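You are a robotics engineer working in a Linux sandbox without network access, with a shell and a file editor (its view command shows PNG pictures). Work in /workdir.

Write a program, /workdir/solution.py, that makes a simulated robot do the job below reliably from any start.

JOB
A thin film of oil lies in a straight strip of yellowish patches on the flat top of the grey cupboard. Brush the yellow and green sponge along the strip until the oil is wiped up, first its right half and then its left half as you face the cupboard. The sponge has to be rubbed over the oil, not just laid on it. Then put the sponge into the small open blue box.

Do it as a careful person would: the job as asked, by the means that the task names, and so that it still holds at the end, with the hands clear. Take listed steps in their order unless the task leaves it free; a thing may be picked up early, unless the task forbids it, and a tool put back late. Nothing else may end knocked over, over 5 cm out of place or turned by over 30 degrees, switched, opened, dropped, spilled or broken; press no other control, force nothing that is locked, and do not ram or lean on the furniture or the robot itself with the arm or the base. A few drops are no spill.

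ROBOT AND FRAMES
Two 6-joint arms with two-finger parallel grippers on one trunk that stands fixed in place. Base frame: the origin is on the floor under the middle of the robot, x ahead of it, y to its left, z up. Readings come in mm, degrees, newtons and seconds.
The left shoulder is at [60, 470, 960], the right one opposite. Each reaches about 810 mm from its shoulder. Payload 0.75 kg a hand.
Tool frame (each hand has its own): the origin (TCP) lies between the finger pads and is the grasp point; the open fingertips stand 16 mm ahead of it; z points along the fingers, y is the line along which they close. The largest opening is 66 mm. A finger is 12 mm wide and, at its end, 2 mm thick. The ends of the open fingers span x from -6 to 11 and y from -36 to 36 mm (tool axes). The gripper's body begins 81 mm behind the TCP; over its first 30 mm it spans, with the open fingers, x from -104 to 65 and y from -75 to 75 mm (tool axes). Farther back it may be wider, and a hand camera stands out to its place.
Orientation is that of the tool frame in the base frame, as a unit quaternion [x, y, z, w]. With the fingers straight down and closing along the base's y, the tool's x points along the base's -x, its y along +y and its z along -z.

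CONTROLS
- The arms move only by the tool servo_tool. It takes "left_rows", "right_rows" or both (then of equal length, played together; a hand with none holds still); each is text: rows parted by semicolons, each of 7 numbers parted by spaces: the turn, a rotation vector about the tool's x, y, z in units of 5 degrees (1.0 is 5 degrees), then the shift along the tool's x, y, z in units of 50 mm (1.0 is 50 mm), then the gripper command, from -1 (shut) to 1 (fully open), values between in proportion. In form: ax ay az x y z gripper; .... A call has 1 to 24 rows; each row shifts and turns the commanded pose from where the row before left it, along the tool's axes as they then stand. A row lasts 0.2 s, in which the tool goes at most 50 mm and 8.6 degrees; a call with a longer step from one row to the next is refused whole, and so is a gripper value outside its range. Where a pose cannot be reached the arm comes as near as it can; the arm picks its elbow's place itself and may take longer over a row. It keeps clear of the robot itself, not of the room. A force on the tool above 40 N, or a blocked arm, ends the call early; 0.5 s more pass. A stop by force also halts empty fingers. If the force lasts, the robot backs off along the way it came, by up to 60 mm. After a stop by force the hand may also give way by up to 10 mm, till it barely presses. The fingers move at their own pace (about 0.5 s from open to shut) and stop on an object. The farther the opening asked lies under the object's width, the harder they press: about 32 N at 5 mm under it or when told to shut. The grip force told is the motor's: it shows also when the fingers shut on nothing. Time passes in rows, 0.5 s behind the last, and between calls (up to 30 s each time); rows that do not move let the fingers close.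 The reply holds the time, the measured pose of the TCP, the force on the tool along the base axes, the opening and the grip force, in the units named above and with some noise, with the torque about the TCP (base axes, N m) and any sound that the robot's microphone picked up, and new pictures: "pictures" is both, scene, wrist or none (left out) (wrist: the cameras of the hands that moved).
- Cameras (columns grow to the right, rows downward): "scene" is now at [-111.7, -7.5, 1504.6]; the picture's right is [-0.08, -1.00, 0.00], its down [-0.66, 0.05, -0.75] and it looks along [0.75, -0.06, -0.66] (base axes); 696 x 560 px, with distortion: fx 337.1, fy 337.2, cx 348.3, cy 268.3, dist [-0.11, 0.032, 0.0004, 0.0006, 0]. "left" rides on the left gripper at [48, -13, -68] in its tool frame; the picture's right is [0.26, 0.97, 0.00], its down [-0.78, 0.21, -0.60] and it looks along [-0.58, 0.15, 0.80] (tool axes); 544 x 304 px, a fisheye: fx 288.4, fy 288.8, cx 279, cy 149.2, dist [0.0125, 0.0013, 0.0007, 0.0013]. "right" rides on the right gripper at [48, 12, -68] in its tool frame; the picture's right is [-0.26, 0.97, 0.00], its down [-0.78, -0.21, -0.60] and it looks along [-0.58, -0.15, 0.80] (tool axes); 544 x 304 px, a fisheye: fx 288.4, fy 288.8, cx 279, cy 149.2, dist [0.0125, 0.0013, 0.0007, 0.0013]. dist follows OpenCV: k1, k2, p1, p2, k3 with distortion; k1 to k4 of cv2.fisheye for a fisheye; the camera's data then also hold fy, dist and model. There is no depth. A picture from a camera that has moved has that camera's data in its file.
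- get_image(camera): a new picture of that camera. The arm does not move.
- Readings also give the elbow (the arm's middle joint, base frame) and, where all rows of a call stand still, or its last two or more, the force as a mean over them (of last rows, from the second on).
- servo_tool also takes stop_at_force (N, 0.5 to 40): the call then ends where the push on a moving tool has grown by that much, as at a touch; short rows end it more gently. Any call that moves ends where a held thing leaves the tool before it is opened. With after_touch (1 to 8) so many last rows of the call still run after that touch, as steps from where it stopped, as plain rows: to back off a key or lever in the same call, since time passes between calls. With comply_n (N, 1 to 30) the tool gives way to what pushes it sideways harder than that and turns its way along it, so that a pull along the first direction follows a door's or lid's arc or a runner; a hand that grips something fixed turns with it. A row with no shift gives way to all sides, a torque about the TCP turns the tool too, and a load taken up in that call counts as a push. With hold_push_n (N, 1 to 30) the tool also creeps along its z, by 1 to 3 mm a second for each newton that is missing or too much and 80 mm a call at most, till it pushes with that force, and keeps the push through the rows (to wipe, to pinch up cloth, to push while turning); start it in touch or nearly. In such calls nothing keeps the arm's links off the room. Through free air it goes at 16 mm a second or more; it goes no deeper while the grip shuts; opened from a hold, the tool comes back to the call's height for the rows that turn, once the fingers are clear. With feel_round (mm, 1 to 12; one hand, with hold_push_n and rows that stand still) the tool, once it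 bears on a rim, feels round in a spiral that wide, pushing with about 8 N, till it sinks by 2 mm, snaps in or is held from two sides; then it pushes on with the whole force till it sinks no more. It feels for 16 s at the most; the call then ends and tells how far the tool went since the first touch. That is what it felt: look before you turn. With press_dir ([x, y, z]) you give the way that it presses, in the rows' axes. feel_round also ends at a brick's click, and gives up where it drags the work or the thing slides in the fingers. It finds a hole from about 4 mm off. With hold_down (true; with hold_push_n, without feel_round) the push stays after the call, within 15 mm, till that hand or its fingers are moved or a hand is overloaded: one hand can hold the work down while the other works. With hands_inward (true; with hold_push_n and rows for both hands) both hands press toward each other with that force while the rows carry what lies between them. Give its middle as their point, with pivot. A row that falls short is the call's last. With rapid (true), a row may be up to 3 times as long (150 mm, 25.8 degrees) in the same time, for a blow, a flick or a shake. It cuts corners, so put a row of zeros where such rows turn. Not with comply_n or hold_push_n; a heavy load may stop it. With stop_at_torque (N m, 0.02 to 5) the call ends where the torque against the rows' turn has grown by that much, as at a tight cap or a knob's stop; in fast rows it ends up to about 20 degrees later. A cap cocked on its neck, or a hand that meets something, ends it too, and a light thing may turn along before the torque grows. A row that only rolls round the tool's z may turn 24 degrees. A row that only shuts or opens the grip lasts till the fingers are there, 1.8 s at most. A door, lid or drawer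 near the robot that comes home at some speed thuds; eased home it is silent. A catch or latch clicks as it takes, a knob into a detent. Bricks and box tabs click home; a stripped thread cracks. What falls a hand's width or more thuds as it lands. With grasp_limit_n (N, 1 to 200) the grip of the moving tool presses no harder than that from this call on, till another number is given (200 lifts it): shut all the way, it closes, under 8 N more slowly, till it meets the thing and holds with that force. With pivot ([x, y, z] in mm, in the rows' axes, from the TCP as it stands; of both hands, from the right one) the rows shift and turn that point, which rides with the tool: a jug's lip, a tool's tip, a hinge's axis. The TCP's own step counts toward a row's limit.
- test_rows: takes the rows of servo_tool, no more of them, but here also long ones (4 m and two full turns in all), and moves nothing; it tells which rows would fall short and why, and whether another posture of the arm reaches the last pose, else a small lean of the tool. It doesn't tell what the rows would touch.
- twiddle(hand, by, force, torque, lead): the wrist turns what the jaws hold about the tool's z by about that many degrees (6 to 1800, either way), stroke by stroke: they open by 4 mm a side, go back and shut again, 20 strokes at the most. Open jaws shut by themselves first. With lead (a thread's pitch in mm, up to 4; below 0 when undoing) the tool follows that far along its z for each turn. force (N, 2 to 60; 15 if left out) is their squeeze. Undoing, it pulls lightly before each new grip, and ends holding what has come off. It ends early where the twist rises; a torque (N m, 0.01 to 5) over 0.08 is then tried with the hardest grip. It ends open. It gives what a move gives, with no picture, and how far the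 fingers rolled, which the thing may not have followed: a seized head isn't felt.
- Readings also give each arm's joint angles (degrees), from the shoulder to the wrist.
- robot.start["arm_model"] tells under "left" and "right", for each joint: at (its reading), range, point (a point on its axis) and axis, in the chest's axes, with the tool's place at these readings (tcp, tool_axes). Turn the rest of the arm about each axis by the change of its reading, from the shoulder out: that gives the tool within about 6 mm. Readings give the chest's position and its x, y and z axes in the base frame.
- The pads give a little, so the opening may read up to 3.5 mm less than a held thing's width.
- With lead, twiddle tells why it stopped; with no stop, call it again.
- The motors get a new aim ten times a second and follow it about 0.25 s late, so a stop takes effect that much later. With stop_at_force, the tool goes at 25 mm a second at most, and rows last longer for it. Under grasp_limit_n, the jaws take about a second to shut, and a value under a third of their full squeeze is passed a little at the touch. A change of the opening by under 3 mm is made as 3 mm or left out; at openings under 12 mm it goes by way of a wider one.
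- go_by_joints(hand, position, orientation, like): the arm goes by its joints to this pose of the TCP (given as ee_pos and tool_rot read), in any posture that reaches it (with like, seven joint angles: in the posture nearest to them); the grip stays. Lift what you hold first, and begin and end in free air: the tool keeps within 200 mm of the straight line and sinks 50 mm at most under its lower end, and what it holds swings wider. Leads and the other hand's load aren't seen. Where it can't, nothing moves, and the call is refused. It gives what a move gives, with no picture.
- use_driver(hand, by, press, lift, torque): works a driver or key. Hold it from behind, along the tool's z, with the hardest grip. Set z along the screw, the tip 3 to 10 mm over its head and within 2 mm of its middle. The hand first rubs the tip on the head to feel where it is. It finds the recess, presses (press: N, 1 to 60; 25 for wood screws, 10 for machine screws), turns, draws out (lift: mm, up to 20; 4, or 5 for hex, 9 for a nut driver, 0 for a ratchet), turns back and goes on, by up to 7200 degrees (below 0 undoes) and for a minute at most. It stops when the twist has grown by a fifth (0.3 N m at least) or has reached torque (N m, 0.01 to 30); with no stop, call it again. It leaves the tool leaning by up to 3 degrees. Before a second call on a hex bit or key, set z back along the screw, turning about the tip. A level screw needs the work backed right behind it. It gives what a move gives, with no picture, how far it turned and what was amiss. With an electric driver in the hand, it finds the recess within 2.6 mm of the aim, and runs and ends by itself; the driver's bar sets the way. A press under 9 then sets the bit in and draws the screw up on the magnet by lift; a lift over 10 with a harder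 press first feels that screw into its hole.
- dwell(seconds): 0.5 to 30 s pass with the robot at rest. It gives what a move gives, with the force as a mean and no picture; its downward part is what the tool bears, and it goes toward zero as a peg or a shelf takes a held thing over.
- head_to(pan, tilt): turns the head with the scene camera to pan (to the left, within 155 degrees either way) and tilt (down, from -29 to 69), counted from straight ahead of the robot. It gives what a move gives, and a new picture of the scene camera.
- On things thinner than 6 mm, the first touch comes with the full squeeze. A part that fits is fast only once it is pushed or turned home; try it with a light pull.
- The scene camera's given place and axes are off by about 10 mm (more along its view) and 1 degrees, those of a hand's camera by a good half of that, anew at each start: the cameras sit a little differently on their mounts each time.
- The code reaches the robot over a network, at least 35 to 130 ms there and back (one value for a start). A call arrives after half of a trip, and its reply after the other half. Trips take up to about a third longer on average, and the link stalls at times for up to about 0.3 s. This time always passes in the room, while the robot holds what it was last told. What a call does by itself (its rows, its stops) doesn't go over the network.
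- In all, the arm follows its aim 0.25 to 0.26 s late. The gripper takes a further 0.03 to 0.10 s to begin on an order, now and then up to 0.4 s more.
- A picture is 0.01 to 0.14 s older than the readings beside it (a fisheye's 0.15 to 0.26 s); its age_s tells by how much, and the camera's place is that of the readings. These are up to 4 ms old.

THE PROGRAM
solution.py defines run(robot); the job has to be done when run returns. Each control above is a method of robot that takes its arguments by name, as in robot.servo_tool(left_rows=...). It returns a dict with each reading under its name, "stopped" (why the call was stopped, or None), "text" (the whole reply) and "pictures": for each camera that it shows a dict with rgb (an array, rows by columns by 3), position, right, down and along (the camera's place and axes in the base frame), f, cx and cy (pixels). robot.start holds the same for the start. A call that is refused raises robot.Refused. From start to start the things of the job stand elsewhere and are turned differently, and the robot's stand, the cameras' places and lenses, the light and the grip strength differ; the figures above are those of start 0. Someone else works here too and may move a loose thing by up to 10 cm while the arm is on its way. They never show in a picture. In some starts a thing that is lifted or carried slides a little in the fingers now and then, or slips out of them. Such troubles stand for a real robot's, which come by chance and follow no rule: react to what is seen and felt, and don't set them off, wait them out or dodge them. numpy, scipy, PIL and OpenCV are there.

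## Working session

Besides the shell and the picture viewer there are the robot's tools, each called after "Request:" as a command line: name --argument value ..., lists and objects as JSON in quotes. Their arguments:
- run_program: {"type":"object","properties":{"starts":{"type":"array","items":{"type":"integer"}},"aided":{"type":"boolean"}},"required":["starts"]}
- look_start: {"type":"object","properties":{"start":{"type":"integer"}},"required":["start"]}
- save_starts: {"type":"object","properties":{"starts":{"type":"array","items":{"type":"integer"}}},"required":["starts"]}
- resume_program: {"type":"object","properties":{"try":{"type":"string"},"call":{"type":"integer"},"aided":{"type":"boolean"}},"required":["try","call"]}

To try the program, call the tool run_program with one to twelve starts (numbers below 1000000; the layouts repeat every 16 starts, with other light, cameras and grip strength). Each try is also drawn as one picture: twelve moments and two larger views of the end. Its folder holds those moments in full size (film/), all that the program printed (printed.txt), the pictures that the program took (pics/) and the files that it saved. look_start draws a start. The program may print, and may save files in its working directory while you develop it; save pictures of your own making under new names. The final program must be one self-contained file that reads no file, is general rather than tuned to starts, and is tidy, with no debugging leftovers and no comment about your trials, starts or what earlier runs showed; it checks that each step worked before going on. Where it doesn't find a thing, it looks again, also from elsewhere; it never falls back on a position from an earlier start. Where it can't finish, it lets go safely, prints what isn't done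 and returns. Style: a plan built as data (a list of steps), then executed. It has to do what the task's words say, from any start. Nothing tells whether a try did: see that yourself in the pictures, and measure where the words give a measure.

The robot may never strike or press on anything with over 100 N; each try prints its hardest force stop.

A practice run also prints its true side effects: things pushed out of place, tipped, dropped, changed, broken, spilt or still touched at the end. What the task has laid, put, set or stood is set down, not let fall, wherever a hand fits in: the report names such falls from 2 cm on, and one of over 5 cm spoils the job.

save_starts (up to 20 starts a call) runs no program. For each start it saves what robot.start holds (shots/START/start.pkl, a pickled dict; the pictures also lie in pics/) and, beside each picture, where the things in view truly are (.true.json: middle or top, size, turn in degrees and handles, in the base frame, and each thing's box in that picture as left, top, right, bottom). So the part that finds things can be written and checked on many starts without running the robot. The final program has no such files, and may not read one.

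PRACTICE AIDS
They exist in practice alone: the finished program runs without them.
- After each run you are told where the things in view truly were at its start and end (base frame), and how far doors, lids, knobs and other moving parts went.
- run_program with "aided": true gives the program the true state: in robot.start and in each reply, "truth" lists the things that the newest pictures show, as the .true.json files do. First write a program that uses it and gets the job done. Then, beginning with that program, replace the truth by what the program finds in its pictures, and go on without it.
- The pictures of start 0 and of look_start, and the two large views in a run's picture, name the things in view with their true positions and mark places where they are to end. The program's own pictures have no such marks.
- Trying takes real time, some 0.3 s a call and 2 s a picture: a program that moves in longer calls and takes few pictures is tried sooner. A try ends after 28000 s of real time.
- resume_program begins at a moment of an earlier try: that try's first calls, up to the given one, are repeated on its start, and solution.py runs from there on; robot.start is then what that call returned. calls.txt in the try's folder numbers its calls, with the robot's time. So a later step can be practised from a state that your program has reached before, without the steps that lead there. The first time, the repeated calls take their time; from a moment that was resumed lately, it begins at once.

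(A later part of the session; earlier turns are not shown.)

```bash
cd /workdir; sed -n 330,640p dev/main.py
```

```text
def find_strip(view, top):
    """The middles of the longest straight row of oil patches, from right to left, or None."""
    points, yellow, _ = oil_map(view, top)
    count, labels, stats, _ = cv2.connectedComponentsWithStats((yellow > 0.1).astype(np.uint8))
    patches = np.array([points[labels == i].mean(0) for i in range(1, count)
                        if stats[i, 4] * OIL_CELL**2 > 180 and stats[i, 2:4].max() * OIL_CELL < 70])
    best = []
    for first, second in product(patches, repeat=2):
        if second[1] <= first[1]:
            continue
        along, aside, _ = Pose(first, rz(bearing(second - first))).inverse()(patches).T
        row = [i for i in np.argsort(along) if along[i] > -1 and abs(aside[i]) < 15]
        row = np.split(row, np.flatnonzero(np.diff(along[row]) > 75) + 1)[0]
        best = max(best, patches[row], key=len)
    return best if len(best) >= 3 else None


def seat_camera(view, mount, opening):
    """A hand camera's true place on its hand, from the fingers' edges, and the share that match."""
    points, along = [], []
    for a, b, count in FINGER_EDGES:
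        a, b = np.array(a), np.array(b)
        points.append(a + (b - a) * np.linspace(0.1, 0.9, count)[:, None] + [0, opening / 2, 0])
        along.append(np.tile(unit(b - a), (count, 1)))
    points = np.vstack(points + [p * [1, -1, 1] for p in points])
    along = np.vstack(along + [a * [-1, 1, -1] for a in along])

    def drawn(x):
        to_camera = (mount @ Pose(x[:3], turn(x[3:]))).inverse()
        uv = view.lens(to_camera(points))
        return uv, unit(view.lens(to_camera(points + 0.1 * along)) - uv)[:, ::-1] * [-1, 1]

    def cost(x, edge, across):
        return np.r_[((drawn(x)[0] - edge) * across).sum(1), x / [12, 12, 15, 1, 1, 1]]

    light = np.log(view.rgb.max(2) + 30)
    shifts = np.mgrid[-15:15.1:0.75, -15:15.1:0.75, -21:21.1:1.5].reshape(3, -1).T
    uv, step = view.lens(mount.inverse()(points[::3]) - shifts[:, None]), 2.5 * drawn(np.zeros(6))[1][::3]
    score = np.tanh((sample(light, uv + step) - sample(light, uv - step)) / 0.2).mean(1)
    x = np.r_[shifts[score.argmax()], 0, 0, 0]
    for reach in (4, 3, 2):
        uv, across = drawn(x)
        edge = sharpest(np.moveaxis(view.rgb, 2, 0), uv, across, reach)
        result = least_squares(cost, x, args=(edge, across), loss="soft_l1", f_scale=0.5)
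        x = result.x
    return mount @ Pose(x[:3], turn(x[3:])), np.mean(np.abs(result.fun[:-6]) < 0.8)


# ---------------------------------------------------------------- arms

class Arm:
    """One arm with its gripper and camera. Paths are lists of joint angles."""

    ROLL_LIMIT = 173.0

    def __init__(self, robot, side, readings):
        self.robot, self.side, self.readings, self.grasp = robot, side, readings, GRASPS[side]
        model = robot.start["arm_model"][side]
        chain = np.array([model["point"][1], model["point"][3], model["point"][5], model["tcp"]], float)
        self.shoulder = chain[0] + robot.start["chest position"]
        self.upper, self.fore, self.hand = np.linalg.norm(np.diff(chain, axis=0), axis=1)
        self.span = self.upper + self.fore - 6
        self.sense = np.zeros(6)
        self.skew = np.zeros(3)
        self.opening = FULL_OPENING
        self.hold = None
        self.given_mount = self.pose.inverse() @ camera_pose(robot.start["pictures"][side])
        self.mount, self.mount_match = self.given_mount, 0.0

    def read(self, name):
        return np.array(self.readings[f"{self.side}_{name}"], float)

    def skewed(self, pose, sign=1):
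        """The tool's true pose when the motors tell this one; with sign -1 the other way round."""
        return Pose(pose.p, turn(sign * rz(bearing(pose.p - self.shoulder)) @ self.skew) @ pose.R)

    @property
    def pose(self):
        return self.skewed(Pose(self.read("ee_pos"), Rotation.from_quat(self.read("tool_rot")).as_matrix()))

    def holds(self):
        if self.read("grasp_force") < 1.2:
            self.hold = None
        return self.hold is not None

    def forward(self, q):
        upper, fore = rz(q[0]) @ ry(q[1]), rz(q[0]) @ ry(q[1] + q[2])
        R = fore @ rz(q[3]) @ ry(q[4]) @ rz(q[5])
        wrist = self.shoulder + upper[:, 2] * self.upper + fore[:, 2] * self.fore
        return self.skewed(Pose(wrist + R[:, 2] * self.hand, R))

    def wrist(self, pose):
        return pose.p - self.skewed(pose, -1).R[:, 2] * self.hand - self.shoulder

    def joints(self, pose, roll_near=0.0):
        """The joint angles that come nearest to a pose."""
        wrist = self.wrist(pose)
        a, b, d = self.upper, self.fore, min(np.linalg.norm(wrist), self.span)
        bend, inner, rise = np.degrees(np.arccos(np.clip(
            [(d * d - a * a - b * b) / (2 * a * b), (d * d + a * a - b * b) / (2 * a * d), unit(wrist)[2]], -1, 1)))
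        M = (rz(bearing(wrist)) @ ry(rise - inner + bend)).T @ self.skewed(pose, -1).R
        roll = roll_near + (bearing(M[2] * [-1, 1, 1]) - roll_near + 180) % 360 - 180
        return np.array([bearing(wrist), rise - inner, bend, bearing(M[:, 2]),
                         np.degrees(np.arccos(np.clip(M[2, 2], -1, 1))),
                         np.clip(roll, -self.ROLL_LIMIT, self.ROLL_LIMIT)])

    def ease(self, pose):
        """What a pose leaves of the arm's reach and of the wrist's range; below 0 it can't be taken."""
        q = self.joints(pose)
        return min(self.span - np.linalg.norm(self.wrist(pose)), 130 - abs(q[3]), q[4] - 10, 123 - q[4])

    def reaching(self, pose, pivot, bottom=None, bend=45):
        """The pose, leaned about the pivot till the elbow keeps that bend; its lowest point at bottom."""
        axis, bulk = unit(np.cross(pivot - self.shoulder, UP)), self.bulk()
        for angle in range(0, 37, 3):
            leaned = pose.turned(turn(angle * axis), pivot)
            if bottom is not None:
                leaned = leaned.moved(UP * (bottom - leaned(bulk)[:, 2].min()))
            if np.linalg.norm(self.wrist(leaned)) < (self.upper + self.fore) * np.cos(np.radians(bend / 2)):
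                break
        return leaned

    def fingers(self, opening):
        return np.array([(x, sign * (opening / 2 + thickness), z)
                         for z, *sides, thickness in FINGER_SECTIONS for x in sides for sign in (-1, 1)])

    def load(self):
        return self.hold.inverse()(self.grasp.block.lattice) if self.hold else np.empty((0, 3))

    def bulk(self):
        """Points all over the hand and what it holds, in the tool's frame."""
        return np.vstack([HAND_BODY, self.fingers(self.opening), self.load()])

    def line(self, poses, pace):
        """The path through poses in straight lines, at pace mm a row."""
        path = [self.joints(poses[0])]
        for a, b in zip(poses, poses[1:]):
            for pose in a.steps_to(b, pace, min(7, pace)):
                path.append(self.joints(pose, path[-1][5]))
        return path[1:]

    def arc(self, start, goal):
        """The path on which all joints turn evenly."""
        a, b = self.joints(start), self.joints(goal)
        return list(np.linspace(a, b, int(max(start.gap(goal)[0] / 28, np.abs(b - a).max() / 7)) + 2)[1:])

    def aim(self, q):
        """The command that gets the joints to q against sag, and against friction in the sense they turn."""
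        reach = np.linalg.norm(self.wrist(self.forward(q))[:2])
        slack = np.array([0.12, reach / 420, 0.45, 0.15, 0.25, 0.18])
        return self.skewed(self.forward(q + slack * self.sense - [0, reach / 300, 0, 0, 0, 0]), -1)

    def rows(self, path):
        """The rows that lead from here along a path, each with the index of the point it heads for."""
        q = self.joints(self.pose)
        last = self.aim(q)
        for index, (before, after) in enumerate(zip([q] + path, path)):
            self.sense = np.clip(self.sense + (after - before) / 0.06, -1, 1)
            for aim in last.steps_to(self.aim(after), 48, 8.4):
                row = np.r_[last.swing_to(aim) / 5, last.inverse()(aim.p) / 50, 2 * self.opening / FULL_OPENING - 1]
                yield " ".join(f"{value:.5f}" for value in row), index
                last = aim

    def play(self, path):
        """Run a path till it ends or a call is stopped. Gives what is left of it, and the stop."""
        rows = list(self.rows(path))
        for first in range(0, len(rows), 24):
            texts, indices = zip(*rows[first:first + 24])
            reply = self.robot.servo_tool(**{f"{self.side}_rows": "; ".join(texts)})
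            self.readings.update(reply)
            if self.hold and not self.holds():
                raise Setback("the sponge slipped out of the fingers")
            if reply["stopped"]:
                self.sense = np.zeros(6)
                row = re.search(r"row (\d+)", reply["stopped"])
                return path[indices[:int(row[1]) if row else 1][-1]:], reply["stopped"]
        return [], None

    def follow(self, path):
        """Run a path to its end. It goes on after a stop that is not from meeting anything: a soft
        load may be reported lost while it is held, and a stretched arm's friction reads as force."""
        path, stops = path + path[-1:], []
        while path:
            path, stopped = self.play(path)
            if stopped:
                stuck = any(np.linalg.norm(self.pose.p - earlier) < 2 for earlier in stops)
                friction = "force" in stopped and self.joints(self.pose)[2] < 65 and not stuck
                if not (friction or "left the tool" in stopped) or len(stops) > 20:
                    raise Setback(stopped)
                stops.append(self.pose.p)

    def slide(self, *goals, pace=12):
        self.follow(self.line([self.pose, *goals], pace))

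    def set_opening(self, opening):
        self.opening, self.hold = opening, None
        self.follow([self.joints(self.pose)] * 4)

    def open_fully(self):
        if self.read("width") < FULL_OPENING - 0.5:
            self.set_opening(FULL_OPENING)

    def take(self, sponge):
        """Close the fingers on the sponge, whose frame is given."""
        hold = sponge.inverse() @ self.pose
        self.set_opening(self.grasp.opening)
        self.hold = hold
        return self.holds()

    def view(self):
        picture = self.robot.get_image(camera=self.side)["pictures"][self.side]
        if self.mount_match < 0.95 and self.read("width") > FULL_OPENING - 2:
            mount, match = seat_camera(View(picture, Pose()), self.given_mount, self.read("width"))
            debug('seat', self.side, mount.p, match)
            if match > max(self.mount_match, 0.7):
                self.mount, self.mount_match = mount, match
        return View(picture, self.pose @ self.mount)


# ---------------------------------------------------------------- the job

def outside(sighting, points):
    """How far the points stay outside a thing."""
    return (np.abs(sighting.pose.inverse()(points)) - sighting.block.half).max(1).min()


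def corners(sighting):
    return sighting.pose(sighting.block.points)


class Job:
    """What is known of the scene, and the actions and checks that the plan is made of."""

    def __init__(self, robot):
        readings = dict(robot.start)
        self.robot = robot
        self.arms = {side: Arm(robot, side, readings) for side in ("right", "left")}
        self.top = CUPBOARD_HEIGHT
        self.box = self.sponge = self.strip = None
        self.head_error, self.anchors = Pose(), {}
        self.wipes = {"right": 0, "left": 0}

    # Looking.

    def scene(self):
        picture = self.robot.get_image(camera="scene")["pictures"]["scene"]
        return View(picture, camera_pose(picture) @ self.head_error)

    def viewpoints(self):
        """Views of the cupboard's top: from the head, then from the free hands."""
        yield self.scene()
        for pan, tilt in ((-15, 52), (15, 52), (0, 45)):
            self.robot.head_to(pan=pan, tilt=tilt)
            yield self.scene()
        for arm in self.arms.values():
            if not arm.holds():
                for share in (0.6, 0.1):
                    self.aim_camera(arm, np.array([480, share * arm.shoulder[1], self.top]), 340)
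                    view = arm.view()
                    self.park(arm)
                    yield view

    def search(self, name, finder):
        for view in self.viewpoints():
            found = finder(view)
            if found is not None:
                debug('found', name, found)
                return found
        raise Setback(f"the {name} is nowhere to be seen")

    def locate(self, blocks):
        return self.search(blocks[0].name, lambda view: find_block(view, blocks, self.top))

    def box_stays(self):
        return self.scene().shows("box", corners(self.box), 0.3)

    def aim_camera(self, arm, target, distance):
        R = rz(bearing(target - arm.shoulder)) @ ry(180)
        self.travel(arm, arm.reaching(Pose(target - R @ arm.mount(UP * distance), R), target))

    def close_look(self, arm, expected, leeway, first_turns=((0, 0, 0),)):
        """Measure a thing on the top with a hand's camera; it has to be where it is expected."""
        view = arm.view()
        for edge in view.outlines(expected.block.name):
            fit = fit_block(view, edge, expected.block, expected.pose.level(), [500, 500, 8, 3, 3, 30],
                            arm.pose.p, first_turns)
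            debug('close', fit, 'tip', (fit.pose.inverse() @ arm.pose)(FINGERTIP), 'slant', expected.pose.level().swing_to(fit.pose))
            if fit.misfit < 1.5 and max(expected.pose.gap(fit.pose)) < leeway and fit.pose.R[2, 2] > 0.97:
                return fit
        raise Setback(f"the {expected.block.name} is no longer where it was")

    def measure(self, arm, seen):
        """Measure what the head has seen with a hand's camera. If the head still sees it in the same
        place, the difference tells how the hand is skewed and how the head camera is off."""
        fit = self.close_look(arm, seen, 70, [(0, 0, 0), (5, 0, 0), (-5, 0, 0), (0, 5, 0), (0, -5, 0)])
        view = self.scene()
        if not view.shows(seen.block.name, corners(seen), 0.2):
            return fit
        skew = fit.pose.R @ fit.pose.swing_to(seen.pose)
        measured = fit._replace(pose=fit.pose.turned(turn(skew), arm.pose.p))
        arm.skew += rz(-bearing(arm.pose.p - arm.shoulder)) @ skew
        debug('skew', arm.side, arm.skew, measured)
        self.align_head(view, seen, measured)
        return measured

    def align_head(self, view, seen, measured):
        """Correct the top's height and the head camera's pose by all that the hands have measured."""
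        given = view.pose @ self.head_error.inverse()
        self.anchors[seen.block.name] = given, measured, view.project(seen.pose.p)
```

```bash
cd /workdir; sed -n 640,1000p dev/main.py; cat dev/h2.py; cat dev/ld.py dev/ed.py
```

```text
        self.anchors[seen.block.name] = given, measured, view.project(seen.pose.p)
        self.top = np.mean([thing.pose.p[2] - thing.block.half[2] for _, thing, _ in self.anchors.values()])

        def cost(x):
            error = Pose(x[:3], turn(x[3:]))
            misses = [view.lens((camera @ error).inverse()([*thing.pose.p[:2], self.top + thing.block.half[2]])) - uv
                      for camera, thing, uv in self.anchors.values()]
            return np.r_[np.ravel(misses), x / [10, 10, 15, 1, 1, 1]]

        x = least_squares(cost, np.zeros(6)).x
        self.head_error = Pose(x[:3], turn(x[3:]))
        if self.strip is not None:
            pixels = view.project(self.strip)
            view.pose = given @ self.head_error
            self.strip = view.at_height(pixels, self.top)
        debug('aligned', x, self.top, self.strip)

    # Moving about.

    def room(self, points):
        """How far the points stay off the top and the things on it."""
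        things = [thing for thing in (self.box, self.sponge) if thing]
        return min([points[:, 2].min() - self.top] + [outside(thing, points) for thing in things])

    def travel(self, arm, goal):
        """Go to a pose, rising as high as it takes to pass over everything."""
        if arm.ease(goal) < 0:
            raise Setback(f"the {arm.side} arm cannot reach {goal.p.round()}")
        if max(arm.pose.gap(goal)) < 10:
            return
        bulk = arm.bulk()
        for height in self.top + np.arange(0, 241, 20):
            up, over = (end.moved(UP * max(height - end.p[2], 0)) for end in (arm.pose, goal))
            arc = arm.arc(up, over)
            if all(self.room(arm.forward(q)(bulk)) > 20 for q in [arm.joints(up)] + arc):
                break
        arm.follow(arm.line([arm.pose, up], 15) + arc + arm.line([over, goal], 15))

    def park(self, *arms):
        """Take empty hands out of the head camera's view of the top."""
        for arm in arms or self.arms.values():
            if not arm.holds():
                self.travel(arm, Pose(arm.shoulder + [240, 0, 200], ry(180)))

    # Steps and their checks.

    def survey(self):
        left = self.arms["left"]
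        self.robot.head_to(pan=0, tilt=45)
        for arm in self.arms.values():
            arm.view()
        self.park()
        self.box = self.locate([BOX])
        for distance in (280, 250):
            self.aim_camera(left, self.box.pose.p, distance)
            self.box = self.measure(left, self.box)
            if not self.anchors:
                raise Setback("the box moved while it was measured")
        self.park()
        self.box = self.locate([BOX])
        self.strip = self.search("oil", lambda view: find_strip(view, self.top))

    def surveyed(self):
        return self.strip is not None

    def fetch(self, side):
        """Get the sponge into that hand, from wherever it is."""
        for _ in range(6):
            if self.holds(side):
                return
            if self.holds("right"):
                self.hand_over()
            else:
                self.pick_up([self.arms[name] for name in (side, "right")])
        raise Setback(f"the sponge does not get into the {side} hand")

    def holds(self, side):
        return self.arms[side].holds()

    def pick_up(self, arms):
        """Pick the sponge off the top or, where none of the arms can, shift it so that one can."""
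        def hover(arm, frame):
            return frame.moved(UP * 80) @ arm.grasp.hold

        self.park()
        seen = self.sponge = self.locate(SPONGE)
        options = [(arm, seen.pose @ Pose(R=rz(half_turn))) for arm, half_turn in product(arms, (0, 180))]
        options = [(arm, frame) for arm, frame in options if arm.grasp.block is seen.block
                   and frame.R[:, 0] @ (frame.p - arm.shoulder) >= 0
                   and arm.ease(frame.moved(UP * 30) @ arm.grasp.hold) > 5]
        if not options:
            return self.drag(seen)
        arm, frame = options[0]
        arm.open_fully()
        self.travel(arm, arm.reaching(hover(arm, frame), frame.p, bend=35))
        sponge = self.measure(arm, seen._replace(pose=frame))

        tip, tilt = arm.grasp.hold(FINGERTIP), arm.grasp.hold.R
        away = np.sign(frame.R[:, 1] @ (arm.shoulder - frame.p)) or 1
        for y, z, roll, pace in (ROLL_IN if seen.block is FLAT else [(0, 45, 0, 20)]) + [(0, 0, 0, 4)] * 2:
            R = rx(-away * roll) @ tilt
            arm.slide(sponge.pose @ Pose(tip + [0, away * y, z] - R @ FINGERTIP, R), pace=pace)
            sponge = self.close_look(arm, sponge, 15)
        miss = (sponge.pose.inverse() @ arm.pose)(FINGERTIP) - tip
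        if np.linalg.norm(miss) > 10 or not arm.take(sponge.pose):
            raise Setback("the fingers did not get round the sponge")
        self.sponge = None
        arm.slide(arm.pose.moved(UP * 45), pace=8)

    def drag(self, sponge):
        raise Setback("cannot reach the sponge")

    def hand_over(self):
        """Pass the sponge from the right hand to the left, above the top."""
        right, left = self.arms["right"], self.arms["left"]
        place = HANDOVER.moved(UP * self.top)
        self.travel(right, place @ right.hold)
        sponge = right.pose @ right.hold.inverse() @ Pose([0, 0, -6]) @ FLAT_TO_SIDE
        left.open_fully()
        self.travel(left, sponge @ left.grasp.hold @ Pose([45, 0, -85]))
        for stand_off in (45, 0, None):
            view = left.view()
            view.pose = sponge.inverse() @ view.pose
            fits = [fit_block(view, edge, ON_SIDE, Pose(), [12, 12, 12, 6, 6, 6], np.zeros(3))
                    for edge in view.outlines("sponge", darkest=0)]
            fits = [fit for fit in fits if fit.misfit < 2.4 and max(Pose().gap(fit.pose)) < 35]
            if not fits:
                raise Setback("the left hand does not see the sponge")
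            debug('handover', fits[0].pose.p, Pose().swing_to(fits[0].pose), fits[0].misfit)
            sponge = sponge @ fits[0].pose
            if stand_off is not None:
                left.slide(sponge @ left.grasp.hold @ Pose([0, 0, -stand_off]), pace=8)
        if not left.take(sponge):
            raise Setback("the left hand missed the sponge")
        right.open_fully()
        right.slide(right.pose @ Pose([0, 0, -90]), pace=8)
        self.park(right)

    def half(self, side):
        count = len(self.strip)
        return self.strip[:(count + 1) // 2] if side == "right" else self.strip[count // 2:]

    def round_trip(self, arm, effort):
        """The corners of one round over the arm's half of the strip, in reach and clear of the box.
        With more effort it is longer, presses deeper and comes nearer to the box."""
        patches, along = self.half(arm.side), unit(self.strip[-1] - self.strip[0])
        stroke, bulk = STROKES[arm.side], arm.bulk()

        def ends(patch, way, overrun):
            for swerve, cut in product(range(-60, 61, 15), range(0, 61, 10)):
                frame = Pose(patch + way * (overrun + 7 * effort - cut), rz(bearing(along) + stroke.angle + swerve))
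                pose = arm.reaching(frame @ arm.hold, frame.p, self.top - stroke.press - 2 * effort, bend=30)
                bend, roll = arm.joints(pose)[[2, 5]]
                if arm.ease(pose) > 0 and abs(roll) < 165:
                    swayed = [pose.moved(sign * frame.R @ stroke.sway) for sign in (-1, 1)]
                    lean = pose.gap(frame @ arm.hold)[1]
                    yield swayed, roll, abs(swerve) / 10 + (cut / 10)**2 + lean / 2 + max(55 - bend, 0) / 5

        def cost(pair):
            (first, first_roll, first_cost), (last, last_roll, last_cost) = pair
            if abs(first_roll - last_roll) > 120:
                return np.inf
            swept = [a.toward(b, share)(bulk) for a, b in zip(first, last) for share in np.linspace(0, 1, 4)]
            room = outside(self.box, np.vstack(swept))
            return first_cost + last_cost + max(18 - 5 * effort - room, 0) if room > 3 else np.inf

        pairs = product(ends(patches[0], -along, stroke.before), ends(patches[-1], along, stroke.beyond))
        best = min(pairs, key=cost, default=None)
        if best is None or cost(best) == np.inf:
            raise Setback(f"the {arm.side} hand has no room to wipe")
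        (first, *_), (last, *_) = best
        debug('stroke', [(p[0].p.round().tolist(), p[1].p.round().tolist(), round(float(c), 1)) for p, _, c in best], float(cost(best)))
        return [first[0], *last, *last, first[1]]

    def wipe(self, side):
        self.fetch(side)
        arm = self.arms[side]
        self.hold_aside(arm)
        if not self.box_stays():
            self.box = self.locate([BOX])
        trip = self.round_trip(arm, min(self.wipes[side], 2))
        self.travel(arm, arm.reaching(trip[0], trip[0].p, self.top + 25, bend=30))
        arm.slide(*trip * ROUNDS_PER_WIPE, trip[-1].moved(UP * 40), pace=10)
        self.wipes[side] += 1

    def hold_aside(self, arm):
        """Hold the sponge so high over the strip that the head camera sees under it."""
        spot = self.half(arm.side)[0] - [25, 20, 0]
        frame = Pose(spot, rz(bearing(self.strip[-1] - self.strip[0]) + STROKES[arm.side].angle))
        self.travel(arm, arm.reaching(frame @ arm.hold, spot, self.top + 150))

    def wiped(self, side):
        """Whether that half has been rubbed and shows no oil; if it is partly hidden, rubbed twice."""
        if not self.wipes[side]:
            return False
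        self.park()
        for arm in self.arms.values():
            if arm.holds():
                self.hold_aside(arm)
        points, yellow, bare = oil_map(self.scene(), self.top)
        spots = (np.linalg.norm(points[:, :, None] - self.half(side), axis=3) < 21).any(2)
        debug('oil', side, '%.3f' % yellow[spots].max(), bare[spots].mean())
        return yellow[spots].max() < 0.022 and (bare[spots].all() or self.wipes[side] > 1)

    def way_into_box(self, arm):
        """The poses from above the rim down to the floor that leave the most room to the walls."""
        floor, into_box = self.top + BOX_WALL, self.box.pose.inverse()
        inner = np.vstack([arm.fingers(RELEASE_OPENING), arm.load()])

        def room(pose):
            x, y, z = into_box(pose(inner)).T
            walls = np.minimum(BOX.half[0] - np.abs(x), BOX.half[1] - np.abs(y)) - BOX_WALL
            return min(np.maximum(walls, z - BOX.half[2]).min(), outside(self.box, pose(HAND_BODY)))

        ways = []
        for half_turn, bend, swerve, x, y in product((0, 180), (42, 32, 22), range(-16, 17, 8), (0, 4, 8), range(-8, 9, 4)):
            frame = self.box.pose @ Pose(R=rz(half_turn)) @ Pose([x, y, 0], rz(swerve))
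            way = [arm.reaching(frame @ arm.hold, frame.p, floor + height, bend) for height in (100, 70, 45, 20, 0)]
            if all(arm.ease(pose) > 0 and abs(arm.joints(pose)[5]) < 165 for pose in (way[0], way[-1])):
                ways.append((min(map(room, way)) - way[-1].gap(frame @ arm.hold)[1] / 10 + (bend - 42) / 7, way, (half_turn, bend, swerve, x, y)))
        least, way, _ = max(ways, key=lambda option: option[0], default=(-np.inf, None, None))
        debug('way', least, _)
        if least < -3:
            raise Setback("the left hand cannot get into the box")
        return way

    def stow(self):
        self.fetch("left")
        arm = self.arms["left"]
        self.hold_aside(arm)
        self.box = self.locate([BOX])
        way = self.way_into_box(arm)
        self.travel(arm, way[0])
        arm.slide(way[0])
        if not self.box_stays():
            raise Setback("the box moved")
        for pose in way[1:]:
            arm.slide(pose, pace=6)
        arm.set_opening(RELEASE_OPENING)
        arm.slide(*way[-2::-1], pace=8)

    def stowed(self):
        """Whether the sponge shows within the box's rim, and nowhere beyond it."""
        if self.holds("left") or self.holds("right"):
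            return False
        self.park()
        self.box = self.locate([BOX])
        return self.scene().shows("sponge", corners(self.box)[BOX.points[:, 2] > 0], 0.03)

    def back_off(self):
        """After a setback, draw the empty hands back from whatever they are near."""
        for arm in self.arms.values():
            if not arm.holds() and np.linalg.norm(arm.pose.p - arm.shoulder - [240, 0, 200]) > 30:
                arm.set_opening(max(arm.opening, RELEASE_OPENING))
                if arm.grasp.block is FLAT:
                    arm.open_fully()
                arm.slide(arm.pose.moved(UP * 40 - arm.pose.R[:, 2] * 20), pace=6)
        self.park()

    def let_go(self):
        """Set the sponge down on the strip, if a hand holds it, and take the hands away."""
        for arm in self.arms.values():
            if arm.holds():
                spot = self.round_trip(arm, 0)[0]
                self.travel(arm, arm.reaching(spot, spot.p, self.top + 25))
                arm.slide(spot, pace=6)
                arm.open_fully()
        self.back_off()


# ---------------------------------------------------------------- the plan

Step = namedtuple("Step", "name action check arguments")
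PLAN = [
    Step("find the box and the oil", Job.survey, Job.surveyed, ()),
    Step("pick up the sponge", Job.fetch, Job.holds, ("right",)),
    Step("wipe the right half of the strip", Job.wipe, Job.wiped, ("right",)),
    Step("pass the sponge to the left hand", Job.fetch, Job.holds, ("left",)),
    Step("wipe the left half of the strip", Job.wipe, Job.wiped, ("left",)),
    Step("put the sponge into the box and take the hands away", Job.stow, Job.stowed, ()),
]
ATTEMPTS = 3


def perform(job, step):
    """Repeat a step's action until its check passes; False if it never does."""
    set_back = False
    for attempt in range(ATTEMPTS + 1):
        try:
            if set_back:
                set_back = False
                job.back_off()
            if step.check(job, *step.arguments):
                return True
            if attempt < ATTEMPTS:
                debug('==', step.name)
                step.action(job, *step.arguments)
        except (Setback, job.robot.Refused) as reason:
            print(f"Setback in '{step.name}': {reason}")
            set_back = True
    return False


def run(robot):
    job = Job(robot)
    for index, step in enumerate(PLAN):
        if not perform(job, step):
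            try:
                job.let_go()
            except (Setback, robot.Refused) as reason:
                print(f"Could not clear the hands: {reason}")
            print("Not done: " + "; ".join(step.name for step in PLAN[index:]))
            return
    print("Done: the oil is wiped up and the sponge is in the box.")


import pickle, time
np.set_printoptions(precision=1,suppress=True,linewidth=250)
class Log:
    def __init__(s,robot):
        s.r=robot; s.log=[('start',{},robot.start)]; s.start=robot.start; s.Refused=robot.Refused; s.truth={}
    def __getattr__(s,n):
        def f(**k):
            o=getattr(s.r,n)(**k); s.log.append((n,k,o))
            for t in o.get('truth') or []: s.truth[t['name'].split()[-1]]=t
            if o.get('stopped'): (debug if 'left the tool' in o['stopped'] else print)('   STOP',len(s.log)-1,o['stopped'][:90],o.get('left_grasp_force'),o.get('right_grasp_force'))
            return o
        return f
_R=None; _D=[]
def debug(*a):
    def f(x):
        if isinstance(x,Sighting):
            t=_R.truth.get(x.block.name)
            return '%s%s %s hd %.1f mis %.2f'%(x.block.name,int(x.block.half[2]),x.pose.p,bearing(x.pose.R[:,0]),x.misfit)+(' ERR %s'%(x.pose.p-t['centre']) if t else '')
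        if isinstance(x,np.ndarray) and x.ndim==2: return str(x[:,:2].round().astype(int).tolist())
        if isinstance(x,float): return '%.2f'%x
        return str(x)
    _D.append('[%d] '%(len(_R.log)-1)+' '.join(map(f,a)))
_print=print
def print(*a):
    _print(*a); debug('>>',*a)
_run=run
def run(robot):
    global _R
    _R=Log(robot); _D.clear()
    try: globals().get('exp',_run)(_R)
    finally:
        pickle.dump(_R.log,open('log.pkl','wb')); open('debug.txt','w').write('\n'.join(_D)+'\n')
_J=None
_init=Job.__init__
def _i(s,r):
    global _J; _J=s; _init(s,r)
Job.__init__=_i
def closeup():
    if _J.strip is not None and not _J.holds('right') and not _J.holds('left'):
        A=_J.arms['right']; _J.aim_camera(A,_J.strip.mean(0),230); A.view(); debug('closeup'); _J.park()
def exp(r):
    _run(r); closeup()
import pickle,json,glob,sys,time,numpy as np
np.set_printoptions(precision=1,suppress=True,linewidth=200)
exec(open('/workdir/dev/main.py').read())
debug=print
def runlog(n,s='*'): return pickle.load(open(sorted(glob.glob('/workdir/runs/%03d_start%s'%(n,s)))[0]+'/log.pkl','rb'))
def tyaw(t):
    if 'yaw' in t: return (t['yaw']+90)%180
    c=np.array(t['corners'])[:,:2]; e=max((c[1]-c[0],c[2]-c[1]),key=np.linalg.norm); return bearing(e)%180
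from PIL import Image
def draw(v,name,f=None,centre=None,w=50,k=4,rgb=None):
    im=(255*(np.clip(v.rgb,0,255)/255)**.7).astype(np.uint8)
    im=cv2.resize(im,None,fx=k,fy=k,interpolation=cv2.INTER_CUBIC)
    if f is not None:
        h=cv2.convexHull(((v.project(f.pose(f.block.points))+.5)*k).astype(np.int32)); cv2.polylines(im,[h],True,(255,255,255),1)
    for e in v.outlines(name):
        for u in e: cv2.circle(im,tuple(((u+.5)*k).astype(int).tolist()),1,(255,0,0),-1)
    if centre is None: return im
    c=v.project(centre)*k
    return cv2.getRectSubPix(im,(2*w*k,2*w*k),(float(c[0]),float(c[1])))
def sheet(ims,n,name='dev/a.png'):
    ims=list(ims)
    while len(ims)%n: ims.append(ims[0]*0)
    Image.fromarray(np.vstack([np.hstack(ims[i:i+n]) for i in range(0,len(ims),n)])).save(name)
class Ed:
    def __init__(s,f='dev/main.py'): s.f=f; s.s=open(f).read()
    def rep(s,a,b):
        assert s.s.count(a)==1,(s.s.count(a),a); s.s=s.s.replace(a,b)
    def cut(s,a,b,new):
        assert s.s.count(a)==1,(s.s.count(a),a); i=s.s.index(a); j=s.s.index(b,i+1); s.s=s.s[:i]+new+s.s[j:]
    def save(s): open(s.f,'w').write(s.s)
```

```bash
cd /workdir; ls runs | tail -14; cat runs/017_start110/debug.txt | tail -50; sed -n 70,90p runs/017_start110/calls.txt | cut -c1-200; cat dev/calls.py dev/tr.py dev/t16.py dev/sheet.py dev/ends.py
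```

```text
016_start5
016_start9
017_start1
017_start10
017_start106
017_start107
017_start108
017_start110
017_start111
017_start112
017_start113
017_start114
017_start12
017_start7
[9] skew left [-1.4  0.5 -4.2] box40 [482.2 251.8 939.6] hd 10.5 mis 0.41 ERR [-3.8 -4.2 -0.4]
[9] aligned [ 4.8  4.   3.7 -0.6  0.8 -0.2] 899.62 None
[11] close box40 [483.8 251.6 939.4] hd 10.0 mis 0.40 ERR [-2.2 -4.4 -0.6] tip [-91.4  33.  109.4] slant [ 0.4  0.4 -0.5]
[12] shows box 2418 2044 0
[12] skew left [-1.4 -0.1 -3.7] box40 [485.  251.8 940.2] hd 10.5 mis 0.40 ERR [-1.  -4.2  0.2]
[12] aligned [ 4.9  3.2  3.7 -0.5  0.8 -0.1] 900.19 None
[14] found box box40 [485.7 252.4 940.2] hd 10.7 mis 0.31 ERR [-0.3 -3.6  0.2]
[15] found oil [[460, -24], [462, 26], [459, 75], [460, 127]]
[15] == pick up the sponge
[16] found sponge sponge15 [ 495.9 -195.9  915.7] hd -74.2 mis 0.28 ERR [ 0.9 -5.9 -0.3]
[18] close sponge15 [ 493.4 -190.9  915.1] hd 102.8 mis 0.37 ERR [-1.6 -0.9 -0.9] tip [-11.    0.2  78.8] slant [ 1.6  1.6 -3. ]
[19] shows sponge 918 824 0
[19] skew right [ 1.2 -2.   3. ] sponge15 [ 494.  -188.1  915.7] hd 105.8 mis 0.37 ERR [-1.   1.9 -0.3]
[19] aligned [ 3.5  3.2 15.  -0.5  0.6  0. ] 900.21 [[460, -20], [461, 29], [459, 78], [460, 129]]
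[21] close sponge15 [ 493.1 -187.8  915.8] hd 106.0 mis 0.45 ERR [-1.9  2.2 -0.2] tip [ 2.   4.6 45.5] slant [-0.4 -1.1  0.2]
[23] close sponge15 [ 493.  -188.6  915.4] hd 105.9 mis 0.44 ERR [-2.   1.4 -0.6] tip [ 0.2  4.5 27.2] slant [-0.4 -1.6 -0. ]
[25] close sponge15 [ 492.9 -188.7  916.3] hd 106.2 mis 0.43 ERR [-2.1  1.3  0.3] tip [-0.5  2.9 13.9] slant [ 0.4 -1.2  0.2]
[27] close sponge15 [ 494.4 -187.8  916.5] hd 105.7 mis 0.44 ERR [-1.6  1.2  0.5] tip [ 0.3  0.3 14.2] slant [ 0.4 -1.3 -0.4]
[29] close sponge15 [ 497.3 -187.6  916. ] hd 105.7 mis 0.50 ERR [-0.7  1.4  0. ] tip [ 0.6 -0.9  6.1] slant [ 0.  -1.1  0. ]
[31] close sponge15 [ 497.9 -187.5  916.1] hd 106.3 mis 0.57 ERR [-1.1  0.5  0.1] tip [-0.5  0.2 -4.5] slant [ 0.2 -1.   0.6]
[33] close sponge15 [ 496.7 -187.2  916.2] hd 107.7 mis 0.49 ERR [-1.3  0.8  0.2] tip [ 0.1  0.4 -5.6] slant [-0.  -0.8  1.4]
[34]    STOP 34 stopped in row 2 (right hand): the held thing left the tool; the commanded pose is now the 0.00 9.20
[36] == wipe the right half of the strip
[38] shows box 2441 2271 0
[38] stroke [([464.0, -82.0, 916.0], [454.0, -82.0, 916.0], 0.0), ([462.0, 14.0, 916.0], [453.0, 16.0, 916.0], 1.8)] 1.81
[46] oil right 0.013 1.00
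[46] == pass the sponge to the left hand
[49] handover [ 2.7 -9.3 -8.8] [-2.2 -0.5 -4.1] 1.25
[51] handover [-5.7  0.5  4.5] [ 0.8  2.3 -0.1] 1.51
[53] handover [ 2.5 -0.1  2.1] [-0.9 -1.  -1.4] 1.91
[57] == wipe the left half of the strip
[59] shows box 2441 2280 0
[59] stroke [([433.0, 60.0, 944.0], [455.0, 37.0, 944.0], 0.0), ([423.0, 137.0, 944.0], [454.0, 146.0, 944.0], 15.0)] 15.00
[69] oil left 0.013 1.00
[69] == put the sponge into the box and take the hands away
[70] found box box40 [485.5 253.1 940.2] hd 10.7 mis 0.32 ERR [-0.5 -2.9  0.2]
[70] way 6.82 (180, 42, 0, 0, 4)
[74] shows box 2439 1951 0
[83] found box box40 [481.2 251.8 940.2] hd 11.0 mis 0.31 ERR [-0.8 -3.2  0.2]
[84] shows sponge 1335 0 0
[84] == put the sponge into the box and take the hands away
[103] >> Setback in 'put the sponge into the box and take the hands away': the sponge is nowhere to be seen
[104] found box box40 [481.2 252.  940.2] hd 10.5 mis 0.26 ERR [-0.8 -3.   0.2]
[105] shows sponge 1370 0 0
[105] == put the sponge into the box and take the hands away
[124] >> Setback in 'put the sponge into the box and take the hands away': the sponge is nowhere to be seen
[125] found box box40 [481.  251.8 940.2] hd 10.8 mis 0.30 ERR [-1.  -3.2  0.2]
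[126] shows sponge 1334 0 0
[126] >> Not done: put the sponge into the box and take the hands away
[128] closeup
70 153.6 s get_image
71 162.7 s servo_tool
72 163.7 s servo_tool
73 164.7 s servo_tool
74 164.7 s get_image
75 166.8 s servo_tool
76 168.6 s servo_tool
77 170.4 s servo_tool
78 172.0 s servo_tool
79 173.8 s servo_tool
80 177.8 s servo_tool
81 183.3 s servo_tool
82 184.1 s servo_tool
83 184.1 s get_image
84 184.7 s get_image
85 184.8 s get_image
86 186.2 s head_to
87 186.3 s get_image
88 187.9 s head_to
89 187.9 s get_image
90 189.3 s head_to
exec(open('dev/ld.py').read())
L=runlog(int(sys.argv[1]),sys.argv[2]); side=sys.argv[3]
for i in range(int(sys.argv[4]),min(int(sys.argv[5]),len(L))):
    n,k,o=L[i]
    if side+'_rows' in k: print(i,len(k[side+'_rows'].split(';')),o['time'],o[side+'_ee_pos'],o[side+'_joint angles'],o[side+'_contact_force'],o[side+'_width'],o[side+'_grasp_force'],(o['stopped'] or '')[:60])
exec(open('dev/ld.py').read())
for s in sys.argv[2:]:
    L=runlog(int(sys.argv[1]),s); last={}; print('--',s)
    for i,(n,k,o) in enumerate(L):
        for t in o.get('truth') or []:
            nm=t['name'].split()[-1]; v=(t['centre'],t.get('yaw'))
            if last.get(nm)!=v and (nm=='box' or i>60): print(i,n,k.get('camera'),nm,v)
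            last[nm]=v
exec(open('dev/ld.py').read())
debug=lambda *a:None
class R: pass
def armat(L,side,i):
    R.start=L[0][2]; rd=dict(R.start); A=Arm(R,side,rd)
    j=[k for k in range(1,5) if side in (L[k][2].get('pictures') or {})][0]
    A.mount,m=seat_camera(View(L[j][2]['pictures'][side],Pose()),A.given_mount,A.read('width'))
    for n,k,o in L[1:i+1]: rd.update({a:b for a,b in o.items() if a.startswith(side)})
    return A,View(L[i][2]['pictures'][side],A.pose@A.mount)
if __name__=='__main__':
  ims=[]
  for d in sorted(glob.glob('runs/015_start*')):
    L=pickle.load(open(d+'/log.pkl','rb'))
    i=[k for k in range(5,12) if 'left' in (L[k][2].get('pictures') or {})][0]
    A,v=armat(L,'left',i); t=[t for t in L[i][2]['truth'] if 'box' in t['name']][0]
    p=[L[k][2]['pictures']['scene'] for k in range(4,i) if 'scene' in (L[k][2].get('pictures') or {})][0]
    seen=find_block(View(p,camera_pose(p)),[BOX],900); print(d)
    for nm,g,dark in (('seen',seen.level,0),('seen',seen.level,.55),('true',Pose(t['centre'],seen.pose.R),0),('true',Pose(t['centre'],seen.pose.R),.55)):
        e=next(v.outlines('box',dark)); f=fit_block(v,e,BOX,g,[500,500,8,3,3,30],A.pose.p)
        print('  ',nm,dark,f.pose.p-t['centre'],f.pose.swing_to(f.pose),'%.2f'%f.misfit)
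    ims.append(draw(v,'box',f,f.pose.p,w=130,k=2))
  sheet(ims[:6],3)
import pickle,sys,numpy as np,cv2,glob
from PIL import Image
d=sorted(glob.glob('runs/%03d_start%s'%(int(sys.argv[1].split('/')[0]),(sys.argv[1]+'/*').split('/')[1])))[0]; cam=sys.argv[2]
L=pickle.load(open(d+'/log.pkl','rb'))
sel=[int(a) for a in sys.argv[3].split(',')] if len(sys.argv)>3 and ',' in sys.argv[3] else range(*(map(int,sys.argv[3].split(':')) if len(sys.argv)>3 else (1,len(L))))
ims=[]
for i in sel:
    if i>=len(L): break
    for k,p in (L[i][2].get('pictures') or {}).items():
        if cam=='all' or k==cam or (cam=='hand' and k!='scene'):
            im=p['rgb'].copy()
            if k=='scene':
                sys.path.insert(0,'dev'); from cam import proj
                c=proj(p,[[470,40,940]])[0].astype(int); w=int(p['f']*.5); h=w*304//544
                im=cv2.getRectSubPix(im,(2*w,2*h),(float(c[0]),float(c[1]))); im=cv2.resize((255*(im/255.)**.7).astype(np.uint8),(544,304),interpolation=cv2.INTER_CUBIC)
            cv2.putText(im,f'{i} {k}',(5,20),0,.7,(255,255,0),2); ims.append(im)
n=3 if len(ims)<=9 else 4
while len(ims)%n: ims.append(ims[0]*0)
im=np.vstack([np.hstack(ims[i:i+n]) for i in range(0,len(ims),n)])
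if n==4: im=cv2.resize(im,None,fx=.7,fy=.7,interpolation=cv2.INTER_AREA)
Image.fromarray(im).save('dev/a.png')
# closeups + last scene of every start of a run
exec(open('dev/ld.py').read())
sys.path.insert(0,'dev'); from cam import proj
ims=[]
for d in sorted(sum((glob.glob('runs/%03d_start*'%int(n)) for n in sys.argv[1:]),[]),key=lambda d:int(d.split('start')[1])):
    L=pickle.load(open(d+'/log.pkl','rb'))
    p=[o['pictures']['right'] for n,k,o in L if 'right' in (o.get('pictures') or {})][-1]
    im=(255*(p['rgb']/255.)**.8).astype(np.uint8); cv2.putText(im,d.split('start')[1],(5,25),0,.9,(255,255,0),2)
    ims.append(im)
sheet(ims,3)
```

```bash
cd /workdir; python3 dev/ends.py 17; cat dev/e9.py
```

```text
def exp(r):
    J=Job(r); J.survey(); A=J.arms['left']; T=J.box.level.p
    for yaw,tilt,roll in ((0,0,0),(40,0,0),(80,0,0),(130,0,0),(165,20,0),(-40,0,0),(-80,0,0),(-130,0,0),(0,25,0),(0,50,0),(0,20,25),(0,20,-25),(0,75,0)):
        R=rz(bearing(T-A.shoulder))@rx(roll)@ry(180-tilt)@rz(yaw)
        P=A.reaching(Pose(T-R@A.mount(UP*290),R),T)
        if J.room(P(A.bulk()))<25 or A.ease(P)<0: print('skip',yaw,tilt,roll); continue
        try: J.travel(A,P); A.view()
        except Setback as s: print(s)
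    J.park()
```

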